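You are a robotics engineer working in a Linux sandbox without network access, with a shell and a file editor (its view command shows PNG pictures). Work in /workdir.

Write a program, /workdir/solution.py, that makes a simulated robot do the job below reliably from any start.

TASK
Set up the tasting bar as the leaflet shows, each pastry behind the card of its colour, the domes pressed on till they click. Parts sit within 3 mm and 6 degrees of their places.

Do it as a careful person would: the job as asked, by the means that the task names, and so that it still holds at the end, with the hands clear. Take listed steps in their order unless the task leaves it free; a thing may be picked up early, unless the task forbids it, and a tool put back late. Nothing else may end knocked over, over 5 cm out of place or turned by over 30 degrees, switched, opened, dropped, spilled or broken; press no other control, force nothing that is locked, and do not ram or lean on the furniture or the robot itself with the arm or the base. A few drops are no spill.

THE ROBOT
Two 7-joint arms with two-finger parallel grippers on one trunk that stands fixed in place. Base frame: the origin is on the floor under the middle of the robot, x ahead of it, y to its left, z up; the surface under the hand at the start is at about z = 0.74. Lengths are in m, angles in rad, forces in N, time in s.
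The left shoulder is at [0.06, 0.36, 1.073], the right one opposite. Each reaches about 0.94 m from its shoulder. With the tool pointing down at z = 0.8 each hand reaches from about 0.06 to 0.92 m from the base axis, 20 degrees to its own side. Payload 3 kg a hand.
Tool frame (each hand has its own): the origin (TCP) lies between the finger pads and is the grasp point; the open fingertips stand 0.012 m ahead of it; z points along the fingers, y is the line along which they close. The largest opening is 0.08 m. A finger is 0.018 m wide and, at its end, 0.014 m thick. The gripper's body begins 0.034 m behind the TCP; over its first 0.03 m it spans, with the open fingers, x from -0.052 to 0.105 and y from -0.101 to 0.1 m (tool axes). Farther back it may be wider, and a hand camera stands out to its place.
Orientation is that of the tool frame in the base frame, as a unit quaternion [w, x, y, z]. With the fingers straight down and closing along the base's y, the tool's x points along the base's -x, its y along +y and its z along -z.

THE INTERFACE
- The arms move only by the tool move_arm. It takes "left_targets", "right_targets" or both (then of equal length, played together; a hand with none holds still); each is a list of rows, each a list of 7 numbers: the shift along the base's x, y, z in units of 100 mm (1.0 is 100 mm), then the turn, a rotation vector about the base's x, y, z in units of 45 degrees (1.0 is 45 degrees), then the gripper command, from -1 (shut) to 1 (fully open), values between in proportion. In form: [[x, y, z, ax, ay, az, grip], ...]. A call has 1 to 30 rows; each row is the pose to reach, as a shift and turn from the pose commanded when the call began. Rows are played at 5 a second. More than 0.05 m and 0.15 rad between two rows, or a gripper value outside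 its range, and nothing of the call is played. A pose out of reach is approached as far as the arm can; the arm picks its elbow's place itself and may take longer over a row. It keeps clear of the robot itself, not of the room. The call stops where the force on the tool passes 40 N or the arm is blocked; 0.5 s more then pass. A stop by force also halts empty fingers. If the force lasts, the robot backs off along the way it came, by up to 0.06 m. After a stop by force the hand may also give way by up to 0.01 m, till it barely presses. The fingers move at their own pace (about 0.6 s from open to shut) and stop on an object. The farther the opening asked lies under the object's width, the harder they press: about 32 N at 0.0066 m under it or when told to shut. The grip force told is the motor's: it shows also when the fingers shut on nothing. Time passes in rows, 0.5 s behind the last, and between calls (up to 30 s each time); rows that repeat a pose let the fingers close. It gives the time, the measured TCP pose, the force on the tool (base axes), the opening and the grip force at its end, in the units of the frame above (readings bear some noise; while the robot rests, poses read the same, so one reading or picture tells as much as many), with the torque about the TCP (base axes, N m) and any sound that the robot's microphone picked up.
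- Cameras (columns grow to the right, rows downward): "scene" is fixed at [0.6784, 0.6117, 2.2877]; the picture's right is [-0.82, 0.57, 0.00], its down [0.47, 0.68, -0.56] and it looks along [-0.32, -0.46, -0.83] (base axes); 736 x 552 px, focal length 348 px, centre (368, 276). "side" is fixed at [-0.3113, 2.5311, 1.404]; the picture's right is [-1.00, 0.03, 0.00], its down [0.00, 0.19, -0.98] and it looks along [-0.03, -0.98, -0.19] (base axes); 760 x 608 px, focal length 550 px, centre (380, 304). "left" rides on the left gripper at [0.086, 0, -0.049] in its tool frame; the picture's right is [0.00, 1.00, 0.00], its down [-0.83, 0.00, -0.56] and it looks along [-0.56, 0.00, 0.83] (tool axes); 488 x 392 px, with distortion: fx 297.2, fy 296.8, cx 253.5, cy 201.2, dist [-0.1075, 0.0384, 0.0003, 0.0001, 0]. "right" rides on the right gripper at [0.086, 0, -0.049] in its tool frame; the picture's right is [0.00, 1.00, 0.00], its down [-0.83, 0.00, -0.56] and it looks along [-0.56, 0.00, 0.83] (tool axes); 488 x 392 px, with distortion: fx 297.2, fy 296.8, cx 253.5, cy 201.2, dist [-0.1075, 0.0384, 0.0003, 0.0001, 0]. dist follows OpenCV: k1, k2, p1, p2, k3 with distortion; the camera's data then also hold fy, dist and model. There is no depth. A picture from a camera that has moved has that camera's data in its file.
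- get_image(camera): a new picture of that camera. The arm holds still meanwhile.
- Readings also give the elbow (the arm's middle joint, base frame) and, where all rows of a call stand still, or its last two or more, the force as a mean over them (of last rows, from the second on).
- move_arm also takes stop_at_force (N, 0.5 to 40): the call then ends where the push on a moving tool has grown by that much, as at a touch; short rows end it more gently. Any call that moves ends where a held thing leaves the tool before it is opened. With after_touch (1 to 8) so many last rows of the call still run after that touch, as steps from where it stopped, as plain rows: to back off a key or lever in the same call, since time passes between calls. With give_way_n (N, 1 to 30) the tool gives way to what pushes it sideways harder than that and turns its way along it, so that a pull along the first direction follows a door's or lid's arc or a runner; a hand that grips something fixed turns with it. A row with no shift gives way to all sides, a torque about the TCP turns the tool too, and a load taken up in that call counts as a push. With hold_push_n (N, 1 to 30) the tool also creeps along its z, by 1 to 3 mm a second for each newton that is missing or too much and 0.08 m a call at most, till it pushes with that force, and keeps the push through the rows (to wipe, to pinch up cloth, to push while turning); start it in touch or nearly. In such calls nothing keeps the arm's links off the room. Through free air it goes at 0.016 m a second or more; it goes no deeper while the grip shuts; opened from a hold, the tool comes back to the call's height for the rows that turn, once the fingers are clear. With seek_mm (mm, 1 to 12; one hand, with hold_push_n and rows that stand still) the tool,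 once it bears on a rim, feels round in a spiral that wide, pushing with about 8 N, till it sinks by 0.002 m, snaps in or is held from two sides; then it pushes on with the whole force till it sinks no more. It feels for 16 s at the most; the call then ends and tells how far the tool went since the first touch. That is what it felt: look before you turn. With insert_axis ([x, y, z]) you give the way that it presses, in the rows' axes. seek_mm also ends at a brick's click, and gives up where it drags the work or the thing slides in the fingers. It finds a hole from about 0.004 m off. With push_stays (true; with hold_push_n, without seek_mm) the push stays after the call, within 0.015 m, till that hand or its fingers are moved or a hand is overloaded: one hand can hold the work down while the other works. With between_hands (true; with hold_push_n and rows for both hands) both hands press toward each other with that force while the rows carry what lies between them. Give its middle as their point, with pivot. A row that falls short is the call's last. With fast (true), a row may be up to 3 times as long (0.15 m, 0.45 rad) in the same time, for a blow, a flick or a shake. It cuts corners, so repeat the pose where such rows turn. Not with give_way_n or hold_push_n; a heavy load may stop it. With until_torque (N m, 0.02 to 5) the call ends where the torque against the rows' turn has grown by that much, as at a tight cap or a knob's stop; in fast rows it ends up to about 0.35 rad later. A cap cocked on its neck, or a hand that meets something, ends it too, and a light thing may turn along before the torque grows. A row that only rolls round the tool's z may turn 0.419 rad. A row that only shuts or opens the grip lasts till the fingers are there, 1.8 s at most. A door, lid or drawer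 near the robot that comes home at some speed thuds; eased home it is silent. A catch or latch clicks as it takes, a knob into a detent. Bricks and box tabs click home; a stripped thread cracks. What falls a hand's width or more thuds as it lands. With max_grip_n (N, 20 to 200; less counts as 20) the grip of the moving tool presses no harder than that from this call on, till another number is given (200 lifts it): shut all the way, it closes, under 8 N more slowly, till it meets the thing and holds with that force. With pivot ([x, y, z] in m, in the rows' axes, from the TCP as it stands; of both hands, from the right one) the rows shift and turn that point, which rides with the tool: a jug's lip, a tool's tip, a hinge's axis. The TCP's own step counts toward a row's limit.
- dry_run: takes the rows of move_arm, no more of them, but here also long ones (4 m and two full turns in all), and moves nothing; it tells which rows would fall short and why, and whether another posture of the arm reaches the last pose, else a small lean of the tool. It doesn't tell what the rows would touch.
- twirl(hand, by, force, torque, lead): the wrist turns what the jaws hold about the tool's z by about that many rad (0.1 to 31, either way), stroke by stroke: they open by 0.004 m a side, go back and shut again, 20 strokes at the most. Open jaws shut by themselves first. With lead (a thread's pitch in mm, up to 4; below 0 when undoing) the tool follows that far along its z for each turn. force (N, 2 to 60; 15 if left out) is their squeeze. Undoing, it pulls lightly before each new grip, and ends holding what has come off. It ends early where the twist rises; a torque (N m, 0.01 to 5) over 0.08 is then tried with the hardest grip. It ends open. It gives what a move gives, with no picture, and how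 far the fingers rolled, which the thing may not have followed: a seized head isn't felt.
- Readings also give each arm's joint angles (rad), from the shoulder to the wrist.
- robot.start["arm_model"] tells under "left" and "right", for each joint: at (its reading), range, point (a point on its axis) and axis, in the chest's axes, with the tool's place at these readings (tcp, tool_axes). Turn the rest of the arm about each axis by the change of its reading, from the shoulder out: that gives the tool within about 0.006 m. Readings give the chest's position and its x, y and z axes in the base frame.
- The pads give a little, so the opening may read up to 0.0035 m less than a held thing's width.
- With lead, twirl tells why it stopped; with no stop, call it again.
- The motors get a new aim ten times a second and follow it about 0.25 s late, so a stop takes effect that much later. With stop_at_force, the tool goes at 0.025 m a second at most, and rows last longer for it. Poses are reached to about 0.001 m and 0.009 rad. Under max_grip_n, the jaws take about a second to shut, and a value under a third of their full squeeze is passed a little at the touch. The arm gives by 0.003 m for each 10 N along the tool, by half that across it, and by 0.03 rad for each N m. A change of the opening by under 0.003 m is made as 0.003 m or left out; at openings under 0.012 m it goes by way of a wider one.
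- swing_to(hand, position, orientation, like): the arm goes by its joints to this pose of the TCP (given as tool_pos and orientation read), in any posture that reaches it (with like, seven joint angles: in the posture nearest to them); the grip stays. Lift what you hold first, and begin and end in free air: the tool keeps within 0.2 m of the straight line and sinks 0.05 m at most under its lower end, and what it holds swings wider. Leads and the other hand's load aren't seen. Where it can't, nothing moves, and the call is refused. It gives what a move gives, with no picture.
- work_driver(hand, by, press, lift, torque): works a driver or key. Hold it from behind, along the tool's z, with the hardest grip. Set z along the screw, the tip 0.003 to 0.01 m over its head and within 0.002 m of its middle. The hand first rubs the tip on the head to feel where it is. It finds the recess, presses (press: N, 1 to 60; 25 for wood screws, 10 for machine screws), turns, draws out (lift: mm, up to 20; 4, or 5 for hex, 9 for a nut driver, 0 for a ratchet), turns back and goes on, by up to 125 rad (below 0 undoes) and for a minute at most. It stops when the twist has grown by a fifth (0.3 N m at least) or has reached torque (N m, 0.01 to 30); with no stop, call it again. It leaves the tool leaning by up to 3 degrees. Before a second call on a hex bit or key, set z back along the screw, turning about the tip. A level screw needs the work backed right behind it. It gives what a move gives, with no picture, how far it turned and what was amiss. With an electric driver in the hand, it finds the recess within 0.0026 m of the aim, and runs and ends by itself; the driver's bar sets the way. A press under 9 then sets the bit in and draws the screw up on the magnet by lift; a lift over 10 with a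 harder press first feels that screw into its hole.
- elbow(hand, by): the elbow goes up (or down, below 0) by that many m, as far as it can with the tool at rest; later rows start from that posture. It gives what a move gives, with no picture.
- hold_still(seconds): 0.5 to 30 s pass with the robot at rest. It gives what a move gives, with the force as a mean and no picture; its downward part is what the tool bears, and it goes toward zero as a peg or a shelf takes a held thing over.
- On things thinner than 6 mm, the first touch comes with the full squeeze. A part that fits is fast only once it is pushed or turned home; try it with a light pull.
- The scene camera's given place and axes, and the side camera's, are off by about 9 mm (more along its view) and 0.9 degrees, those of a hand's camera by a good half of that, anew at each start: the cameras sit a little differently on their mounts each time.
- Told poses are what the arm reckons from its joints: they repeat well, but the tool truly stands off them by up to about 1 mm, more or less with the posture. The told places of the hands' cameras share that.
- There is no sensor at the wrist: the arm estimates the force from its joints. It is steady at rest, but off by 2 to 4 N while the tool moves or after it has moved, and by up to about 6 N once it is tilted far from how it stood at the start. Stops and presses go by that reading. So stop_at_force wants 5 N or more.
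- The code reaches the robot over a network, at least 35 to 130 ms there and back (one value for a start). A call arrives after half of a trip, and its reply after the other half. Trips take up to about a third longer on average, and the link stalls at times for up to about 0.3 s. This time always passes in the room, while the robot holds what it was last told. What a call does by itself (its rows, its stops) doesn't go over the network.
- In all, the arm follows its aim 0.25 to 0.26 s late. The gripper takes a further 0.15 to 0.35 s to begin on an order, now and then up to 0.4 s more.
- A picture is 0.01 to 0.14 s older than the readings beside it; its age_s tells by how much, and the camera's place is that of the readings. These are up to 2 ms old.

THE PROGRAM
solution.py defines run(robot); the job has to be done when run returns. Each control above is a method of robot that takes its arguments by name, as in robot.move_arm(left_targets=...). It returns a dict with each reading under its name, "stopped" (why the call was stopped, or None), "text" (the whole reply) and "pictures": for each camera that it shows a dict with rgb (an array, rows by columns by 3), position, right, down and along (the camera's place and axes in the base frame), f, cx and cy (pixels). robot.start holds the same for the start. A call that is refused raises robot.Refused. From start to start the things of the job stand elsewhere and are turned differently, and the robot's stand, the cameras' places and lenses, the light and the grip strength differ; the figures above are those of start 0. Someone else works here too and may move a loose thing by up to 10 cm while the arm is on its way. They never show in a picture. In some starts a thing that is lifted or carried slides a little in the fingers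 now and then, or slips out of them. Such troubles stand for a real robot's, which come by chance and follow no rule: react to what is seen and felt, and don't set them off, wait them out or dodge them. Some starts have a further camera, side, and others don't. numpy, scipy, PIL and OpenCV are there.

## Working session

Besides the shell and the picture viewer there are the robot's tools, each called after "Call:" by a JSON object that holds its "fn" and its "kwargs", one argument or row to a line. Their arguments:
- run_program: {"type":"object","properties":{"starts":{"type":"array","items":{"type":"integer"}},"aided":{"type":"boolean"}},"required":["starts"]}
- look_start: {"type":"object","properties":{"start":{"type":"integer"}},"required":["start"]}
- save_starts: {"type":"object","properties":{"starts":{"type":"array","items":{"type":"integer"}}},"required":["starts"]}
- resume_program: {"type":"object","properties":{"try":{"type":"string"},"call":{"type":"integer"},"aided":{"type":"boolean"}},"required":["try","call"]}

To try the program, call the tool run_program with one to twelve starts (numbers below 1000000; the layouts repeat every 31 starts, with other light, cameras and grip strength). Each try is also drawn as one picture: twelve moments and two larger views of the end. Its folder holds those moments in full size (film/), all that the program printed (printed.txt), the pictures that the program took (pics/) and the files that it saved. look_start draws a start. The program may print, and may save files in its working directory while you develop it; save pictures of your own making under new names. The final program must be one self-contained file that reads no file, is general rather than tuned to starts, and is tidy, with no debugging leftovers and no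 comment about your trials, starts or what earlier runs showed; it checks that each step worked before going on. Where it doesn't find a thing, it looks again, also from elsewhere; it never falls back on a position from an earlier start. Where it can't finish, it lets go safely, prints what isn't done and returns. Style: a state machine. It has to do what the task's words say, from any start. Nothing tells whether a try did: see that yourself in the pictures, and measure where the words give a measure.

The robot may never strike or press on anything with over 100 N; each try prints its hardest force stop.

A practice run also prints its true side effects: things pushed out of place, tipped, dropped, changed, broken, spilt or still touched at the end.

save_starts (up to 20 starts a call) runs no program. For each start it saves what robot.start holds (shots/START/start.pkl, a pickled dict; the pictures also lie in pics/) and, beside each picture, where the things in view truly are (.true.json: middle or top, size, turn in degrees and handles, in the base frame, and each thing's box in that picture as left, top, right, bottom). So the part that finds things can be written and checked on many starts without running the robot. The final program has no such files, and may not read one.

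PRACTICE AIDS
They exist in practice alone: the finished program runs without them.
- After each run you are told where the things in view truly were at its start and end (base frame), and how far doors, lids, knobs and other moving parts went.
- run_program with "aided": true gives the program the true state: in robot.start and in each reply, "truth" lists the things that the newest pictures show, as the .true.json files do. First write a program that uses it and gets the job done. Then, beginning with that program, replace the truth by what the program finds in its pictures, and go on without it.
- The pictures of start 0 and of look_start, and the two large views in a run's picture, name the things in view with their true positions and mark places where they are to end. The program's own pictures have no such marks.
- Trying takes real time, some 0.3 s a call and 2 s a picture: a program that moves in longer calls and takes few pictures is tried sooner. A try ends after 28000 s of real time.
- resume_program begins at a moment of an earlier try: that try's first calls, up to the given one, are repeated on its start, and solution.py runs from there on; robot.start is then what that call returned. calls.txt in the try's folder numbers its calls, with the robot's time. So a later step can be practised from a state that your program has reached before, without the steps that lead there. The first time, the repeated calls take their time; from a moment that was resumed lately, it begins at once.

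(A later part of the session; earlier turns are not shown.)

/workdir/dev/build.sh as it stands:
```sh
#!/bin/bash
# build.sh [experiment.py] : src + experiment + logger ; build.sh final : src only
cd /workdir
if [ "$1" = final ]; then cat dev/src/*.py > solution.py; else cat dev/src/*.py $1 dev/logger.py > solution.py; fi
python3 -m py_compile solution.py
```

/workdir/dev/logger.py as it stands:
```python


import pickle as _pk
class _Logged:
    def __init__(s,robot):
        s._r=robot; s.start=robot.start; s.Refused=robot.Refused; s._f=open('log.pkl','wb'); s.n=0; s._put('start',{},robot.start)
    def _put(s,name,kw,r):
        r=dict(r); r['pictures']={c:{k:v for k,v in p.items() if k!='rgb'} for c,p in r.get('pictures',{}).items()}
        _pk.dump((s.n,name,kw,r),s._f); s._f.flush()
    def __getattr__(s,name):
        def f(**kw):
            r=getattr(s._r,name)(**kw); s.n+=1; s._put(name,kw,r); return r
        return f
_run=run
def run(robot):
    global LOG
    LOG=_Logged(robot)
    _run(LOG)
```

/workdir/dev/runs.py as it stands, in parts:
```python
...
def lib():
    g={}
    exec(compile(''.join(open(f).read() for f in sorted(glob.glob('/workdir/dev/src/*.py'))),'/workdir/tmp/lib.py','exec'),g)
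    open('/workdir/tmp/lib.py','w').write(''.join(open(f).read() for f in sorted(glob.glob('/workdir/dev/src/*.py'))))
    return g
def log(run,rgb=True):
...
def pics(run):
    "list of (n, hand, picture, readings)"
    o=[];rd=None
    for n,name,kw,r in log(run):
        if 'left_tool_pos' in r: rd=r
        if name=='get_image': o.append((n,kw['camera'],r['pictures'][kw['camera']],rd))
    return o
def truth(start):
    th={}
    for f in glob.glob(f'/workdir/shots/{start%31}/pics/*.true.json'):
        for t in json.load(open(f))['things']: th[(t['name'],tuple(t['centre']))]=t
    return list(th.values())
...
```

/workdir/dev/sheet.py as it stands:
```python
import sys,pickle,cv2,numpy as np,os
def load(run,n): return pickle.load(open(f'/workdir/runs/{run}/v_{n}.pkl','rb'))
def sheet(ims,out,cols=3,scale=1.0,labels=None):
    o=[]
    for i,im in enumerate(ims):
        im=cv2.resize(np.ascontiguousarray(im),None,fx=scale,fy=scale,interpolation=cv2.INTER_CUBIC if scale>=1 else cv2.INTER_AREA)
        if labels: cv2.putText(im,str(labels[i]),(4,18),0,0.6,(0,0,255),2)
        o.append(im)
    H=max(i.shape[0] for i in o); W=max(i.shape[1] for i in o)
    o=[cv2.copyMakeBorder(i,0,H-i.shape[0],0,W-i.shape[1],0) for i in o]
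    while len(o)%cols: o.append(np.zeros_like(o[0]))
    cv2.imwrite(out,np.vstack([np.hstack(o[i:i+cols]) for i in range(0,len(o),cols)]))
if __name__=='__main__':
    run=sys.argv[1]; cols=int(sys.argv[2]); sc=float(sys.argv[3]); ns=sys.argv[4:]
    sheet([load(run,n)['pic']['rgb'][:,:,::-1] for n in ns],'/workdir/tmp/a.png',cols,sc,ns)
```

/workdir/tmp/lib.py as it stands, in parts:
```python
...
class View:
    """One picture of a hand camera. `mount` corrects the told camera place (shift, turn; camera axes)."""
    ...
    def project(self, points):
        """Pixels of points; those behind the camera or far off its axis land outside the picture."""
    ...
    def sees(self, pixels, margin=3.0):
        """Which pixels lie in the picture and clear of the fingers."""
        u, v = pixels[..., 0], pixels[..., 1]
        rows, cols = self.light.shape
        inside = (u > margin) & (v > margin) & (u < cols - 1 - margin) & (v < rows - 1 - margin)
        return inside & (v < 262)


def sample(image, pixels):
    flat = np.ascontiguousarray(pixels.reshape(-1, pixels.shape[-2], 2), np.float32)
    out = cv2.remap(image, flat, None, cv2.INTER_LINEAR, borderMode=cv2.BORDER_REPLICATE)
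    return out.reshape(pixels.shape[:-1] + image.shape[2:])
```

Call:
{"fn": "run_program", "kwargs": {
  "starts": [1,2,3,4,6,7,8,9,10,11,12,13]
}}

```text
start 1: the program ran to its end; ended at 54 s after 30 calls; force stops 0; side effects: none; picture: runs/007_start1/film.png
truly, at the start (base frame, m): tasting board middle [0.62, 0.05, 0.755], turned -90.0 degrees; sample cup middle [0.475, 0.196, 0.75], turned -74.0 degrees; green bakpia pastry middle [0.885, 0.172, 0.756], turned 91.0 degrees; green flavour card middle [0.786, -0.136, 0.768], turned -87.0 degrees; sample cup middle [0.622, 0.479, 0.75], turned 165.0 degrees; yellow bakpia pastry middle [0.883, 0.292, 0.756], turned 91.0 degrees; yellow flavour card middle [0.794, -0.295, 0.768], turned -87.0 degrees; sample cup middle [0.465, 0.433, 0.75], turned -16.0 degrees; purple bakpia pastry middle [0.886, 0.112, 0.756], turned 91.0 degrees; purple flavour card middle [0.782, -0.056, 0.768], turned -87.0 degrees; sample cup middle [0.473, 0.3, 0.75], turned 94.0 degrees; brown bakpia pastry middle [0.884, 0.232, 0.756], turned 91.0 degrees; brown flavour card middle [0.79, -0.215, 0.768], turned -87.0 degrees; sign rod middle [0.788, 0.164, 0.813], turned 80.0 degrees; sign rod middle [0.775, 0.095, 0.813], turned 80.0 degrees; tasting sign middle [0.387, 0.033, 0.762], turned 148.0 degrees
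truly, at the end (base frame, m): tasting board middle [0.62, 0.05, 0.755], turned -90.0 degrees; sample cup middle [0.475, 0.196, 0.75], turned -74.0 degrees; green bakpia pastry middle [0.885, 0.172, 0.756], turned 91.0 degrees; green flavour card middle [0.786, -0.136, 0.768], turned -87.0 degrees; sample cup middle [0.622, 0.479, 0.75], turned 165.0 degrees; yellow bakpia pastry middle [0.883, 0.292, 0.756], turned 91.0 degrees; yellow flavour card middle [0.794, -0.295, 0.768], turned -87.0 degrees; sample cup middle [0.465, 0.433, 0.75], turned -16.0 degrees; purple bakpia pastry middle [0.886, 0.112, 0.756], turned 91.0 degrees; purple flavour card middle [0.782, -0.056, 0.768], turned -87.0 degrees; sample cup middle [0.473, 0.3, 0.75], turned 94.0 degrees; brown bakpia pastry middle [0.884, 0.232, 0.756], turned 91.0 degrees; brown flavour card middle [0.79, -0.215, 0.768], turned -87.0 degrees; sign rod middle [0.788, 0.164, 0.813], turned 80.0 degrees; sign rod middle [0.775, 0.095, 0.813], turned 80.0 degrees; tasting sign middle [0.387, 0.033, 0.762], turned 148.0 degrees

start 2: the program ran to its end; ended at 55 s after 30 calls; force stops 0; side effects: none; picture: runs/007_start2/film.png
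truly, at the start (base frame, m): tasting board middle [0.621, -0.016, 0.755], turned -90.0 degrees; sample cup middle [0.466, 0.227, 0.75], turned 11.0 degrees; green bakpia pastry middle [0.823, 0.225, 0.756], turned 91.0 degrees; green flavour card middle [0.788, -0.225, 0.768], turned -89.0 degrees; sample cup middle [0.632, 0.279, 0.75], turned -129.0 degrees; yellow bakpia pastry middle [0.822, 0.345, 0.756], turned 91.0 degrees; yellow flavour card middle [0.79, -0.385, 0.768], turned -89.0 degrees; sample cup middle [0.617, 0.451, 0.75], turned 38.0 degrees; purple bakpia pastry middle [0.824, 0.165, 0.756], turned 91.0 degrees; purple flavour card middle [0.786, -0.145, 0.768], turned -89.0 degrees; sample cup middle [0.425, 0.348, 0.75], turned -85.0 degrees; brown bakpia pastry middle [0.822, 0.285, 0.756], turned 91.0 degrees; brown flavour card middle [0.789, -0.305, 0.768], turned -89.0 degrees; sign rod middle [0.78, 0.048, 0.813], turned 84.0 degrees; sign rod middle [0.772, -0.021, 0.813], turned 84.0 degrees; tasting sign middle [0.508, 0.05, 0.762], turned -96.0 degrees
truly, at the end (base frame, m): tasting board middle [0.621, -0.016, 0.755], turned -90.0 degrees; sample cup middle [0.466, 0.227, 0.75], turned 11.0 degrees; green bakpia pastry middle [0.823, 0.225, 0.756], turned 91.0 degrees; sample cup middle [0.632, 0.279, 0.75], turned -129.0 degrees; yellow bakpia pastry middle [0.822, 0.345, 0.756], turned 91.0 degrees; yellow flavour card middle [0.79, -0.385, 0.768], turned -89.0 degrees; sample cup middle [0.617, 0.451, 0.75], turned 38.0 degrees; purple bakpia pastry middle [0.824, 0.165, 0.756], turned 91.0 degrees; purple flavour card middle [0.786, -0.145, 0.768], turned -89.0 degrees; sample cup middle [0.425, 0.348, 0.75], turned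 -85.0 degrees; brown bakpia pastry middle [0.822, 0.285, 0.756], turned 91.0 degrees; brown flavour card middle [0.789, -0.305, 0.768], turned -89.0 degrees; sign rod middle [0.78, 0.048, 0.813], turned 84.0 degrees; sign rod middle [0.772, -0.021, 0.813], turned 84.0 degrees; tasting sign middle [0.508, 0.05, 0.762], turned -96.0 degrees; toothpick pot middle [0.495, -0.115, 0.772], turned 43.0 degrees

start 3: the program ran to its end; ended at 51 s after 30 calls; force stops 0; side effects: none; picture: runs/007_start3/film.png
truly, at the start (base frame, m): tasting board middle [0.605, 0.022, 0.755], turned -87.0 degrees; sample cup middle [0.499, 0.337, 0.75], turned -16.0 degrees; green bakpia pastry middle [0.742, 0.191, 0.756], turned 88.0 degrees; green flavour card middle [0.78, -0.24, 0.768], turned -90.0 degrees; sample cup middle [0.44, 0.201, 0.75], turned 10.0 degrees; yellow bakpia pastry middle [0.745, 0.311, 0.756], turned 88.0 degrees; yellow flavour card middle [0.78, -0.4, 0.768], turned -90.0 degrees; sample cup middle [0.602, 0.303, 0.75], turned -41.0 degrees; purple bakpia pastry middle [0.74, 0.131, 0.756], turned 88.0 degrees; purple flavour card middle [0.78, -0.16, 0.768], turned -90.0 degrees; sample cup middle [0.884, 0.067, 0.75], turned 119.0 degrees; brown bakpia pastry middle [0.744, 0.251, 0.756], turned 88.0 degrees; brown flavour card middle [0.78, -0.32, 0.768], turned -90.0 degrees; sign rod middle [0.755, 0.042, 0.813], turned 104.0 degrees; sign rod middle [0.772, -0.026, 0.813], turned 104.0 degrees; tasting sign middle [0.404, -0.014, 0.762], turned -81.0 degrees
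truly, at the end (base frame, m): tasting board middle [0.605, 0.022, 0.755], turned -87.0 degrees; sample cup middle [0.499, 0.337, 0.75], turned -16.0 degrees; green bakpia pastry middle [0.742, 0.191, 0.756], turned 88.0 degrees; green flavour card middle [0.78, -0.24, 0.768], turned -90.0 degrees; sample cup middle [0.44, 0.201, 0.75], turned 10.0 degrees; yellow bakpia pastry middle [0.745, 0.311, 0.756], turned 88.0 degrees; yellow flavour card middle [0.78, -0.4, 0.768], turned -90.0 degrees; sample cup middle [0.602, 0.303, 0.75], turned -41.0 degrees; purple bakpia pastry middle [0.74, 0.131, 0.756], turned 88.0 degrees; purple flavour card middle [0.78, -0.16, 0.768], turned -90.0 degrees; sample cup middle [0.884, 0.067, 0.75], turned 119.0 degrees; brown bakpia pastry middle [0.744, 0.251, 0.756], turned 88.0 degrees; brown flavour card middle [0.78, -0.32, 0.768], turned -90.0 degrees; sign rod middle [0.755, 0.042, 0.813], turned 104.0 degrees; sign rod middle [0.772, -0.026, 0.813], turned 104.0 degrees; tasting sign middle [0.404, -0.014, 0.762], turned -81.0 degrees

start 4: the program ran to its end; ended at 54 s after 30 calls; force stops 0; side effects: none; picture: runs/007_start4/film.png
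truly, at the start (base frame, m): tasting board middle [0.613, 0.045, 0.755], turned 94.0 degrees; sample cup middle [0.568, 0.444, 0.75], turned -27.0 degrees; green bakpia pastry middle [0.846, 0.261, 0.756], turned 91.0 degrees; green flavour card middle [0.783, -0.147, 0.768], turned -89.0 degrees; sample cup middle [0.564, 0.337, 0.75], turned -149.0 degrees; yellow bakpia pastry middle [0.844, 0.381, 0.756], turned 91.0 degrees; yellow flavour card middle [0.786, -0.307, 0.768], turned -89.0 degrees; sample cup middle [0.455, 0.267, 0.75], turned 38.0 degrees; purple bakpia pastry middle [0.847, 0.201, 0.756], turned 91.0 degrees; purple flavour card middle [0.782, -0.067, 0.768], turned -89.0 degrees; sample cup middle [0.731, 0.408, 0.75], turned -145.0 degrees; brown bakpia pastry middle [0.845, 0.321, 0.756], turned 91.0 degrees; brown flavour card middle [0.784, -0.227, 0.768], turned -89.0 degrees; sign rod middle [0.759, 0.108, 0.813], turned 108.0 degrees; sign rod middle [0.781, 0.041, 0.813], turned 108.0 degrees; tasting sign middle [0.489, -0.071, 0.762], turned -92.0 degrees
truly, at the end (base frame, m): tasting board middle [0.613, 0.045, 0.755], turned 94.0 degrees; sample cup middle [0.568, 0.444, 0.75], turned -27.0 degrees; green bakpia pastry middle [0.846, 0.261, 0.756], turned 91.0 degrees; green flavour card middle [0.783, -0.147, 0.768], turned -89.0 degrees; sample cup middle [0.564, 0.337, 0.75], turned -149.0 degrees; yellow bakpia pastry middle [0.844, 0.381, 0.756], turned 91.0 degrees; yellow flavour card middle [0.786, -0.307, 0.768], turned -89.0 degrees; sample cup middle [0.455, 0.267, 0.75], turned 38.0 degrees; purple bakpia pastry middle [0.847, 0.201, 0.756], turned 91.0 degrees; purple flavour card middle [0.782, -0.067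, 0.768], turned -89.0 degrees; sample cup middle [0.731, 0.408, 0.75], turned -145.0 degrees; brown bakpia pastry middle [0.845, 0.321, 0.756], turned 91.0 degrees; sign rod middle [0.759, 0.108, 0.813], turned 108.0 degrees; sign rod middle [0.781, 0.041, 0.813], turned 108.0 degrees; tasting sign middle [0.489, -0.071, 0.762], turned -92.0 degrees; toothpick pot middle [0.426, -0.266, 0.772], turned -87.0 degrees

start 6: the program ran to its end; ended at 52 s after 30 calls; force stops 0; side effects: none; picture: runs/007_start6/film.png
truly, at the start (base frame, m): tasting board middle [0.628, -0.043, 0.755], turned -92.0 degrees; sample cup middle [0.726, 0.395, 0.75], turned -100.0 degrees; green bakpia pastry middle [0.827, 0.157, 0.756], turned 87.0 degrees; green flavour card middle [0.747, -0.228, 0.768], turned -90.0 degrees; sample cup middle [0.47, 0.305, 0.75], turned -62.0 degrees; yellow bakpia pastry middle [0.832, 0.277, 0.756], turned 87.0 degrees; yellow flavour card middle [0.746, -0.388, 0.768], turned -90.0 degrees; sample cup middle [0.383, 0.029, 0.75], turned 58.0 degrees; purple bakpia pastry middle [0.824, 0.097, 0.756], turned 87.0 degrees; purple flavour card middle [0.747, -0.148, 0.768], turned -90.0 degrees; sample cup middle [0.656, 0.298, 0.75], turned 149.0 degrees; brown bakpia pastry middle [0.829, 0.217, 0.756], turned 87.0 degrees; brown flavour card middle [0.746, -0.308, 0.768], turned -90.0 degrees; sign rod middle [0.769, 0.013, 0.813], turned 90.0 degrees; sign rod middle [0.77, -0.057, 0.813], turned 90.0 degrees; tasting sign middle [0.379, -0.085, 0.762], turned -155.0 degrees
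truly, at the end (base frame, m): tasting board middle [0.628, -0.043, 0.755], turned -92.0 degrees; sample cup middle [0.726, 0.395, 0.75], turned -100.0 degrees; green bakpia pastry middle [0.827, 0.157, 0.756], turned 87.0 degrees; green flavour card middle [0.747, -0.228, 0.768], turned -90.0 degrees; sample cup middle [0.47, 0.305, 0.75], turned -62.0 degrees; yellow bakpia pastry middle [0.832, 0.277, 0.756], turned 87.0 degrees; yellow flavour card middle [0.746, -0.388, 0.768], turned -90.0 degrees; sample cup middle [0.383, 0.029, 0.75], turned 58.0 degrees; purple bakpia pastry middle [0.824, 0.097, 0.756], turned 87.0 degrees; purple flavour card middle [0.747, -0.148, 0.768], turned -90.0 degrees; sample cup middle [0.656, 0.298, 0.75], turned 149.0 degrees; brown bakpia pastry middle [0.829, 0.217, 0.756], turned 87.0 degrees; brown flavour card middle [0.746, -0.308, 0.768], turned -90.0 degrees; sign rod middle [0.769, 0.013, 0.813], turned 90.0 degrees; sign rod middle [0.77, -0.057, 0.813], turned 90.0 degrees; tasting sign middle [0.379, -0.085, 0.762], turned -155.0 degrees

start 7: the program ran to its end; ended at 53 s after 30 calls; force stops 0; side effects: none; picture: runs/007_start7/film.png
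truly, at the start (base frame, m): tasting board middle [0.633, 0.052, 0.755], turned -89.0 degrees; sample cup middle [0.357, 0.306, 0.75], turned 157.0 degrees; green bakpia pastry middle [0.836, 0.26, 0.756], turned 63.0 degrees; green flavour card middle [0.771, -0.127, 0.768], turned -87.0 degrees; sample cup middle [0.584, 0.373, 0.75], turned 119.0 degrees; yellow bakpia pastry middle [0.891, 0.367, 0.756], turned 63.0 degrees; yellow flavour card middle [0.779, -0.287, 0.768], turned -87.0 degrees; sample cup middle [0.45, 0.043, 0.75], turned 164.0 degrees; purple bakpia pastry middle [0.809, 0.207, 0.756], turned 63.0 degrees; purple flavour card middle [0.767, -0.047, 0.768], turned -87.0 degrees; sample cup middle [0.404, 0.216, 0.75], turned 26.0 degrees; brown bakpia pastry middle [0.863, 0.314, 0.756], turned 63.0 degrees; brown flavour card middle [0.775, -0.207, 0.768], turned -87.0 degrees; sign rod middle [0.748, 0.11, 0.813], turned 95.0 degrees; sign rod middle [0.754, 0.04, 0.813], turned 95.0 degrees; tasting sign middle [0.515, 0.016, 0.762], turned -91.0 degrees
truly, at the end (base frame, m): tasting board middle [0.633, 0.052, 0.755], turned -89.0 degrees; sample cup middle [0.357, 0.306, 0.75], turned 157.0 degrees; green bakpia pastry middle [0.836, 0.26, 0.756], turned 63.0 degrees; green flavour card middle [0.771, -0.127, 0.768], turned -87.0 degrees; sample cup middle [0.584, 0.373, 0.75], turned 119.0 degrees; yellow bakpia pastry middle [0.891, 0.367, 0.756], turned 63.0 degrees; yellow flavour card middle [0.779, -0.287, 0.768], turned -87.0 degrees; sample cup middle [0.45, 0.043, 0.75], turned 164.0 degrees; purple bakpia pastry middle [0.809, 0.207, 0.756], turned 63.0 degrees; purple flavour card middle [0.767, -0.047, 0.768],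 turned -87.0 degrees; sample cup middle [0.404, 0.216, 0.75], turned 26.0 degrees; brown bakpia pastry middle [0.863, 0.314, 0.756], turned 63.0 degrees; brown flavour card middle [0.775, -0.207, 0.768], turned -87.0 degrees; sign rod middle [0.748, 0.11, 0.813], turned 95.0 degrees; sign rod middle [0.754, 0.04, 0.813], turned 95.0 degrees; tasting sign middle [0.515, 0.016, 0.762], turned -91.0 degrees

start 8: the program ran to its end; ended at 53 s after 30 calls; force stops 0; side effects: none; picture: runs/007_start8/film.png
truly, at the start (base frame, m): tasting board middle [0.647, -0.11, 0.755], turned -90.0 degrees; sample cup middle [0.536, 0.234, 0.75], turned 65.0 degrees; green bakpia pastry middle [0.775, 0.11, 0.756], turned 90.0 degrees; green flavour card middle [0.783, -0.314, 0.768], turned -89.0 degrees; sample cup middle [0.865, 0.294, 0.75], turned -150.0 degrees; yellow bakpia pastry middle [0.775, 0.23, 0.756], turned 90.0 degrees; yellow flavour card middle [0.786, -0.473, 0.768], turned -89.0 degrees; sample cup middle [0.668, 0.223, 0.75], turned -11.0 degrees; purple bakpia pastry middle [0.775, 0.05, 0.756], turned 90.0 degrees; purple flavour card middle [0.782, -0.234, 0.768], turned -89.0 degrees; sample cup middle [0.58, 0.139, 0.75], turned -84.0 degrees; brown bakpia pastry middle [0.775, 0.17, 0.756], turned 90.0 degrees; brown flavour card middle [0.785, -0.394, 0.768], turned -89.0 degrees; sign rod middle [0.771, -0.057, 0.813], turned 101.0 degrees; sign rod middle [0.784, -0.126, 0.813], turned 101.0 degrees; tasting sign middle [0.395, -0.257, 0.762], turned -77.0 degrees
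truly, at the end (base frame, m): tasting board middle [0.647, -0.11, 0.755], turned -90.0 degrees; sample cup middle [0.536, 0.234, 0.75], turned 65.0 degrees; green bakpia pastry middle [0.775, 0.11, 0.756], turned 90.0 degrees; green flavour card middle [0.783, -0.314, 0.768], turned -89.0 degrees; sample cup middle [0.865, 0.294, 0.75], turned -150.0 degrees; yellow bakpia pastry middle [0.775, 0.23, 0.756], turned 90.0 degrees; yellow flavour card middle [0.786, -0.473, 0.768], turned -89.0 degrees; sample cup middle [0.668, 0.223, 0.75], turned -11.0 degrees; purple bakpia pastry middle [0.775, 0.05, 0.756], turned 90.0 degrees; purple flavour card middle [0.782, -0.234, 0.768], turned -89.0 degrees; sample cup middle [0.58, 0.139, 0.75], turned -84.0 degrees; brown bakpia pastry middle [0.775, 0.17, 0.756], turned 90.0 degrees; brown flavour card middle [0.785, -0.394, 0.768], turned -89.0 degrees; sign rod middle [0.771, -0.057, 0.813], turned 101.0 degrees; sign rod middle [0.784, -0.126, 0.813], turned 101.0 degrees; tasting sign middle [0.395, -0.257, 0.762], turned -77.0 degrees

start 9: the program ran to its end; ended at 52 s after 30 calls; force stops 0; side effects: none; picture: runs/007_start9/film.png
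truly, at the start (base frame, m): tasting board middle [0.628, -0.104, 0.755], turned -88.0 degrees; sample cup middle [0.92, 0.233, 0.75], turned -145.0 degrees; green bakpia pastry middle [0.766, 0.098, 0.756], turned 87.0 degrees; green flavour card middle [0.778, -0.294, 0.768], turned -88.0 degrees; sample cup middle [0.445, 0.041, 0.75], turned -89.0 degrees; yellow bakpia pastry middle [0.771, 0.218, 0.756], turned 87.0 degrees; yellow flavour card middle [0.784, -0.454, 0.768], turned -88.0 degrees; sample cup middle [0.665, 0.203, 0.75], turned -72.0 degrees; purple bakpia pastry middle [0.763, 0.038, 0.756], turned 87.0 degrees; purple flavour card middle [0.776, -0.214, 0.768], turned -88.0 degrees; sample cup middle [0.536, 0.26, 0.75], turned 30.0 degrees; brown bakpia pastry middle [0.769, 0.158, 0.756], turned 87.0 degrees; brown flavour card middle [0.781, -0.374, 0.768], turned -88.0 degrees; sign rod middle [0.757, -0.057, 0.813], turned 108.0 degrees; sign rod middle [0.779, -0.124, 0.813], turned 108.0 degrees; tasting sign middle [0.438, -0.133, 0.762], turned 90.0 degrees
truly, at the end (base frame, m): tasting board middle [0.628, -0.104, 0.755], turned -88.0 degrees; sample cup middle [0.92, 0.233, 0.75], turned -145.0 degrees; green bakpia pastry middle [0.766, 0.098, 0.756], turned 87.0 degrees; green flavour card middle [0.778, -0.294, 0.768], turned -88.0 degrees; sample cup middle [0.445, 0.041, 0.75], turned -89.0 degrees; yellow bakpia pastry middle [0.771, 0.218, 0.756], turned 87.0 degrees; yellow flavour card middle [0.784, -0.454, 0.768], turned -88.0 degrees; sample cup middle [0.665, 0.203, 0.75], turned -72.0 degrees; purple bakpia pastry middle [0.763, 0.038, 0.756], turned 87.0 degrees; purple flavour card middle [0.776, -0.214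, 0.768], turned -88.0 degrees; sample cup middle [0.536, 0.26, 0.75], turned 30.0 degrees; brown bakpia pastry middle [0.769, 0.158, 0.756], turned 87.0 degrees; brown flavour card middle [0.781, -0.374, 0.768], turned -88.0 degrees; sign rod middle [0.757, -0.057, 0.813], turned 108.0 degrees; sign rod middle [0.779, -0.124, 0.813], turned 108.0 degrees; tasting sign middle [0.438, -0.133, 0.762], turned 90.0 degrees

start 10: the program ran to its end; ended at 51 s after 30 calls; force stops 0; side effects: none; picture: runs/007_start10/film.png
truly, at the start (base frame, m): tasting board middle [0.574, -0.008, 0.755], turned -97.0 degrees; sample cup middle [0.811, 0.459, 0.75], turned 5.0 degrees; green bakpia pastry middle [0.749, 0.207, 0.756], turned 91.0 degrees; green flavour card middle [0.722, -0.158, 0.768], turned -89.0 degrees; sample cup middle [0.874, 0.236, 0.75], turned 154.0 degrees; yellow bakpia pastry middle [0.746, 0.327, 0.756], turned 91.0 degrees; yellow flavour card middle [0.723, -0.318, 0.768], turned -89.0 degrees; sample cup middle [0.482, 0.357, 0.75], turned -43.0 degrees; purple bakpia pastry middle [0.75, 0.147, 0.756], turned 91.0 degrees; purple flavour card middle [0.721, -0.078, 0.768], turned -89.0 degrees; sample cup middle [0.63, 0.419, 0.75], turned -102.0 degrees; brown bakpia pastry middle [0.747, 0.267, 0.756], turned 91.0 degrees; brown flavour card middle [0.722, -0.238, 0.768], turned -89.0 degrees; sign rod middle [0.78, 0.055, 0.813], turned 90.0 degrees; sign rod middle [0.78, -0.015, 0.813], turned 90.0 degrees; tasting sign middle [0.363, 0.01, 0.762], turned -109.0 degrees
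truly, at the end (base frame, m): tasting board middle [0.574, -0.008, 0.755], turned -97.0 degrees; sample cup middle [0.811, 0.459, 0.75], turned 5.0 degrees; green bakpia pastry middle [0.749, 0.207, 0.756], turned 91.0 degrees; green flavour card middle [0.722, -0.158, 0.768], turned -89.0 degrees; sample cup middle [0.874, 0.236, 0.75], turned 154.0 degrees; yellow bakpia pastry middle [0.746, 0.327, 0.756], turned 91.0 degrees; yellow flavour card middle [0.723, -0.318, 0.768], turned -89.0 degrees; sample cup middle [0.482, 0.357, 0.75], turned -43.0 degrees; purple bakpia pastry middle [0.75, 0.147, 0.756], turned 91.0 degrees; purple flavour card middle [0.721, -0.078, 0.768], turned -89.0 degrees; sample cup middle [0.63, 0.419, 0.75], turned -102.0 degrees; brown bakpia pastry middle [0.747, 0.267, 0.756], turned 91.0 degrees; brown flavour card middle [0.722, -0.238, 0.768], turned -89.0 degrees; sign rod middle [0.78, 0.055, 0.813], turned 90.0 degrees; sign rod middle [0.78, -0.015, 0.813], turned 90.0 degrees; tasting sign middle [0.363, 0.01, 0.762], turned -109.0 degrees

start 11: the program ran to its end; ended at 53 s after 30 calls; force stops 0; side effects: none; picture: runs/007_start11/film.png
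truly, at the start (base frame, m): tasting board middle [0.615, -0.011, 0.755], turned -93.0 degrees; sample cup middle [0.471, 0.047, 0.75], turned -81.0 degrees; green bakpia pastry middle [0.823, 0.156, 0.756], turned 88.0 degrees; green flavour card middle [0.78, -0.24, 0.768], turned -90.0 degrees; sample cup middle [0.608, 0.359, 0.75], turned 68.0 degrees; yellow bakpia pastry middle [0.827, 0.276, 0.756], turned 88.0 degrees; yellow flavour card middle [0.78, -0.4, 0.768], turned -90.0 degrees; sample cup middle [0.495, 0.306, 0.75], turned 127.0 degrees; purple bakpia pastry middle [0.821, 0.096, 0.756], turned 88.0 degrees; purple flavour card middle [0.78, -0.16, 0.768], turned -90.0 degrees; sample cup middle [0.756, 0.361, 0.75], turned -86.0 degrees; brown bakpia pastry middle [0.825, 0.216, 0.756], turned 88.0 degrees; brown flavour card middle [0.78, -0.32, 0.768], turned -90.0 degrees; sign rod middle [0.79, -0.004, 0.813], turned 89.0 degrees; sign rod middle [0.789, -0.074, 0.813], turned 89.0 degrees; tasting sign middle [0.349, -0.143, 0.762], turned -70.0 degrees
truly, at the end (base frame, m): tasting board middle [0.615, -0.011, 0.755], turned -93.0 degrees; sample cup middle [0.471, 0.047, 0.75], turned -81.0 degrees; green bakpia pastry middle [0.823, 0.156, 0.756], turned 88.0 degrees; green flavour card middle [0.78, -0.24, 0.768], turned -90.0 degrees; sample cup middle [0.608, 0.359, 0.75], turned 68.0 degrees; yellow bakpia pastry middle [0.827, 0.276, 0.756], turned 88.0 degrees; yellow flavour card middle [0.78, -0.4, 0.768], turned -90.0 degrees; sample cup middle [0.495, 0.306, 0.75], turned 127.0 degrees; purple bakpia pastry middle [0.821, 0.096, 0.756], turned 88.0 degrees; purple flavour card middle [0.78, -0.16, 0.768], turned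 -90.0 degrees; sample cup middle [0.756, 0.361, 0.75], turned -86.0 degrees; brown bakpia pastry middle [0.825, 0.216, 0.756], turned 88.0 degrees; brown flavour card middle [0.78, -0.32, 0.768], turned -90.0 degrees; sign rod middle [0.79, -0.004, 0.813], turned 89.0 degrees; sign rod middle [0.789, -0.074, 0.813], turned 89.0 degrees; tasting sign middle [0.349, -0.143, 0.762], turned -70.0 degrees

start 12: the program ran to its end; ended at 52 s after 30 calls; force stops 0; side effects: none; picture: runs/007_start12/film.png
truly, at the start (base frame, m): tasting board middle [0.667, 0.075, 0.755], turned -94.0 degrees; sample cup middle [0.592, 0.366, 0.75], turned -141.0 degrees; green bakpia pastry middle [0.83, 0.346, 0.756], turned 83.0 degrees; green flavour card middle [0.846, -0.109, 0.768], turned -90.0 degrees; sample cup middle [0.42, 0.468, 0.75], turned -18.0 degrees; yellow bakpia pastry middle [0.844, 0.466, 0.756], turned 83.0 degrees; yellow flavour card middle [0.847, -0.269, 0.768], turned -90.0 degrees; sample cup middle [0.593, 0.467, 0.75], turned 57.0 degrees; purple bakpia pastry middle [0.822, 0.287, 0.756], turned 83.0 degrees; purple flavour card middle [0.846, -0.029, 0.768], turned -90.0 degrees; sample cup middle [0.693, 0.461, 0.75], turned -97.0 degrees; brown bakpia pastry middle [0.837, 0.406, 0.756], turned 83.0 degrees; brown flavour card middle [0.846, -0.189, 0.768], turned -90.0 degrees; sign rod middle [0.841, 0.18, 0.813], turned 74.0 degrees; sign rod middle [0.822, 0.112, 0.813], turned 74.0 degrees; tasting sign middle [0.555, 0.1, 0.762], turned -90.0 degrees
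truly, at the end (base frame, m): tasting board middle [0.667, 0.075, 0.755], turned -94.0 degrees; sample cup middle [0.592, 0.366, 0.75], turned -141.0 degrees; green bakpia pastry middle [0.83, 0.346, 0.756], turned 83.0 degrees; green flavour card middle [0.846, -0.109, 0.768], turned -90.0 degrees; sample cup middle [0.42, 0.468, 0.75], turned -18.0 degrees; yellow bakpia pastry middle [0.844, 0.466, 0.756], turned 83.0 degrees; yellow flavour card middle [0.847, -0.269, 0.768], turned -90.0 degrees; sample cup middle [0.593, 0.467, 0.75], turned 57.0 degrees; purple bakpia pastry middle [0.822, 0.287, 0.756], turned 83.0 degrees; purple flavour card middle [0.846, -0.029, 0.768], turned -90.0 degrees; sample cup middle [0.693, 0.461, 0.75], turned -97.0 degrees; brown bakpia pastry middle [0.837, 0.406, 0.756], turned 83.0 degrees; brown flavour card middle [0.846, -0.189, 0.768], turned -90.0 degrees; sign rod middle [0.841, 0.18, 0.813], turned 74.0 degrees; sign rod middle [0.822, 0.112, 0.813], turned 74.0 degrees; tasting sign middle [0.555, 0.1, 0.762], turned -90.0 degrees

start 13: the program ran to its end; ended at 54 s after 30 calls; force stops 0; side effects: none; picture: runs/007_start13/film.png
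truly, at the start (base frame, m): tasting board middle [0.647, -0.165, 0.755], turned -89.0 degrees; sample cup middle [0.819, 0.275, 0.75], turned -35.0 degrees; green bakpia pastry middle [0.802, 0.058, 0.756], turned 92.0 degrees; green flavour card middle [0.783, -0.39, 0.768], turned -92.0 degrees; sample cup middle [0.689, 0.155, 0.75], turned -3.0 degrees; yellow bakpia pastry middle [0.797, 0.178, 0.756], turned 92.0 degrees; yellow flavour card middle [0.776, -0.55, 0.768], turned -92.0 degrees; sample cup middle [0.551, 0.119, 0.75], turned -28.0 degrees; purple bakpia pastry middle [0.805, -0.002, 0.756], turned 92.0 degrees; purple flavour card middle [0.786, -0.311, 0.768], turned -92.0 degrees; sample cup middle [0.523, 0.295, 0.75], turned -179.0 degrees; brown bakpia pastry middle [0.8, 0.118, 0.756], turned 92.0 degrees; brown flavour card middle [0.779, -0.47, 0.768], turned -92.0 degrees; sign rod middle [0.798, -0.1, 0.813], turned 88.0 degrees; sign rod middle [0.795, -0.17, 0.813], turned 88.0 degrees; tasting sign middle [0.36, -0.169, 0.762], turned 25.0 degrees
truly, at the end (base frame, m): tasting board middle [0.647, -0.165, 0.755], turned -89.0 degrees; sample cup middle [0.819, 0.275, 0.75], turned -35.0 degrees; green bakpia pastry middle [0.802, 0.058, 0.756], turned 92.0 degrees; green flavour card middle [0.783, -0.39, 0.768], turned -92.0 degrees; sample cup middle [0.689, 0.155, 0.75], turned -3.0 degrees; yellow bakpia pastry middle [0.797, 0.178, 0.756], turned 92.0 degrees; yellow flavour card middle [0.776, -0.55, 0.768], turned -92.0 degrees; sample cup middle [0.551, 0.119, 0.75], turned -28.0 degrees; purple bakpia pastry middle [0.805, -0.002, 0.756], turned 92.0 degrees; purple flavour card middle [0.786, -0.311, 0.768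], turned -92.0 degrees; sample cup middle [0.523, 0.295, 0.75], turned -179.0 degrees; brown bakpia pastry middle [0.8, 0.118, 0.756], turned 92.0 degrees; brown flavour card middle [0.779, -0.47, 0.768], turned -92.0 degrees; sign rod middle [0.798, -0.1, 0.813], turned 88.0 degrees; sign rod middle [0.795, -0.17, 0.813], turned 88.0 degrees; tasting sign middle [0.36, -0.169, 0.762], turned 25.0 degrees
```

```bash
cd /workdir
python3 - <<'E'
import sys; sys.path.insert(0,'/workdir/dev')
from runs import *
globals().update(lib())
import collections
runs=sorted(glob.glob('/workdir/runs/00[67]_start*'),key=lambda r:int(r.split('start')[1]))
out=[]
for run in runs:
    row=[]
    for n,h,p,rd in pics(run):
        v=View(p,np.zeros(6))
        gx,gy=np.meshgrid(np.arange(.25,.95,.004),np.arange(-.6,.7,.004)); uv=v.project(np.stack([gx,gy,gx*0+.74],-1)); uv=uv[v.sees(uv)]
        c=sample(np.dstack([v.red,v.yellow,v.light]),uv[None])[0]
        m=np.median(c,0)
        for r in (.15,.08,.05): m=np.median(c[np.hypot(*(c[:,:2]-m[:2]).T)<r],0)
        row.append('%2d/%2d'%(m[0]*100,m[1]*100))
    print(run.split('start')[1],' '.join(row[:6]),'|',' '.join(row[6:]))
E
```

```text
0 10/21 11/22 11/22 10/21 10/20 10/21 | 16/21 16/22 16/21 16/21 16/20 16/20
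1  5/11  6/12  6/13  5/12  5/11  6/12 |  7/12  7/13  7/13  7/12  6/11  7/12
2 12/15 12/17 12/17 12/16 12/16 12/17 | 11/16 12/16 12/17 11/16 11/16 11/16
3 10/18 11/20 11/21 10/20 10/19 11/20 |  9/19  9/19  9/19  8/18  8/18  9/19
4  9/15 10/16 10/16  9/15  9/15 10/16 | 12/18 13/18 13/19 12/18 12/17 12/18
5  8/15  9/16  9/16  8/15  8/15  8/16 |  6/18  6/18  7/19  6/18  6/17  6/18
6  9/12  9/14 10/14  9/13  9/12  9/13 | 12/16 12/17 12/17 12/16 12/15 11/15
7  6/11  7/12  7/12  6/11  6/10  7/11 |  9/12  9/12 10/12  9/12  9/11  9/11
8 10/11 11/13 11/14 11/12 10/12 11/13 | 11/14 11/14 11/15 11/14 11/14 10/13
9 10/14 11/15 11/16 10/15 10/15 10/15 |  8/15  8/16  9/16  8/15  8/15  8/15
10 12/17 12/18 13/18 12/17 12/17 13/18 | 11/16 11/16 11/16 10/16 11/15 11/15
11 12/19 13/20 13/20 13/19 12/19 13/19 |  8/16  8/16  8/16  8/16  8/15  8/15
12  8/16  9/17  9/17  8/16  8/15  8/16 |  8/14  8/14  8/14  8/14  7/13  7/14
13 11/19 11/20 11/21 11/20 11/19 11/20 | 13/20 13/20 13/20 12/19 12/19 12/19
```

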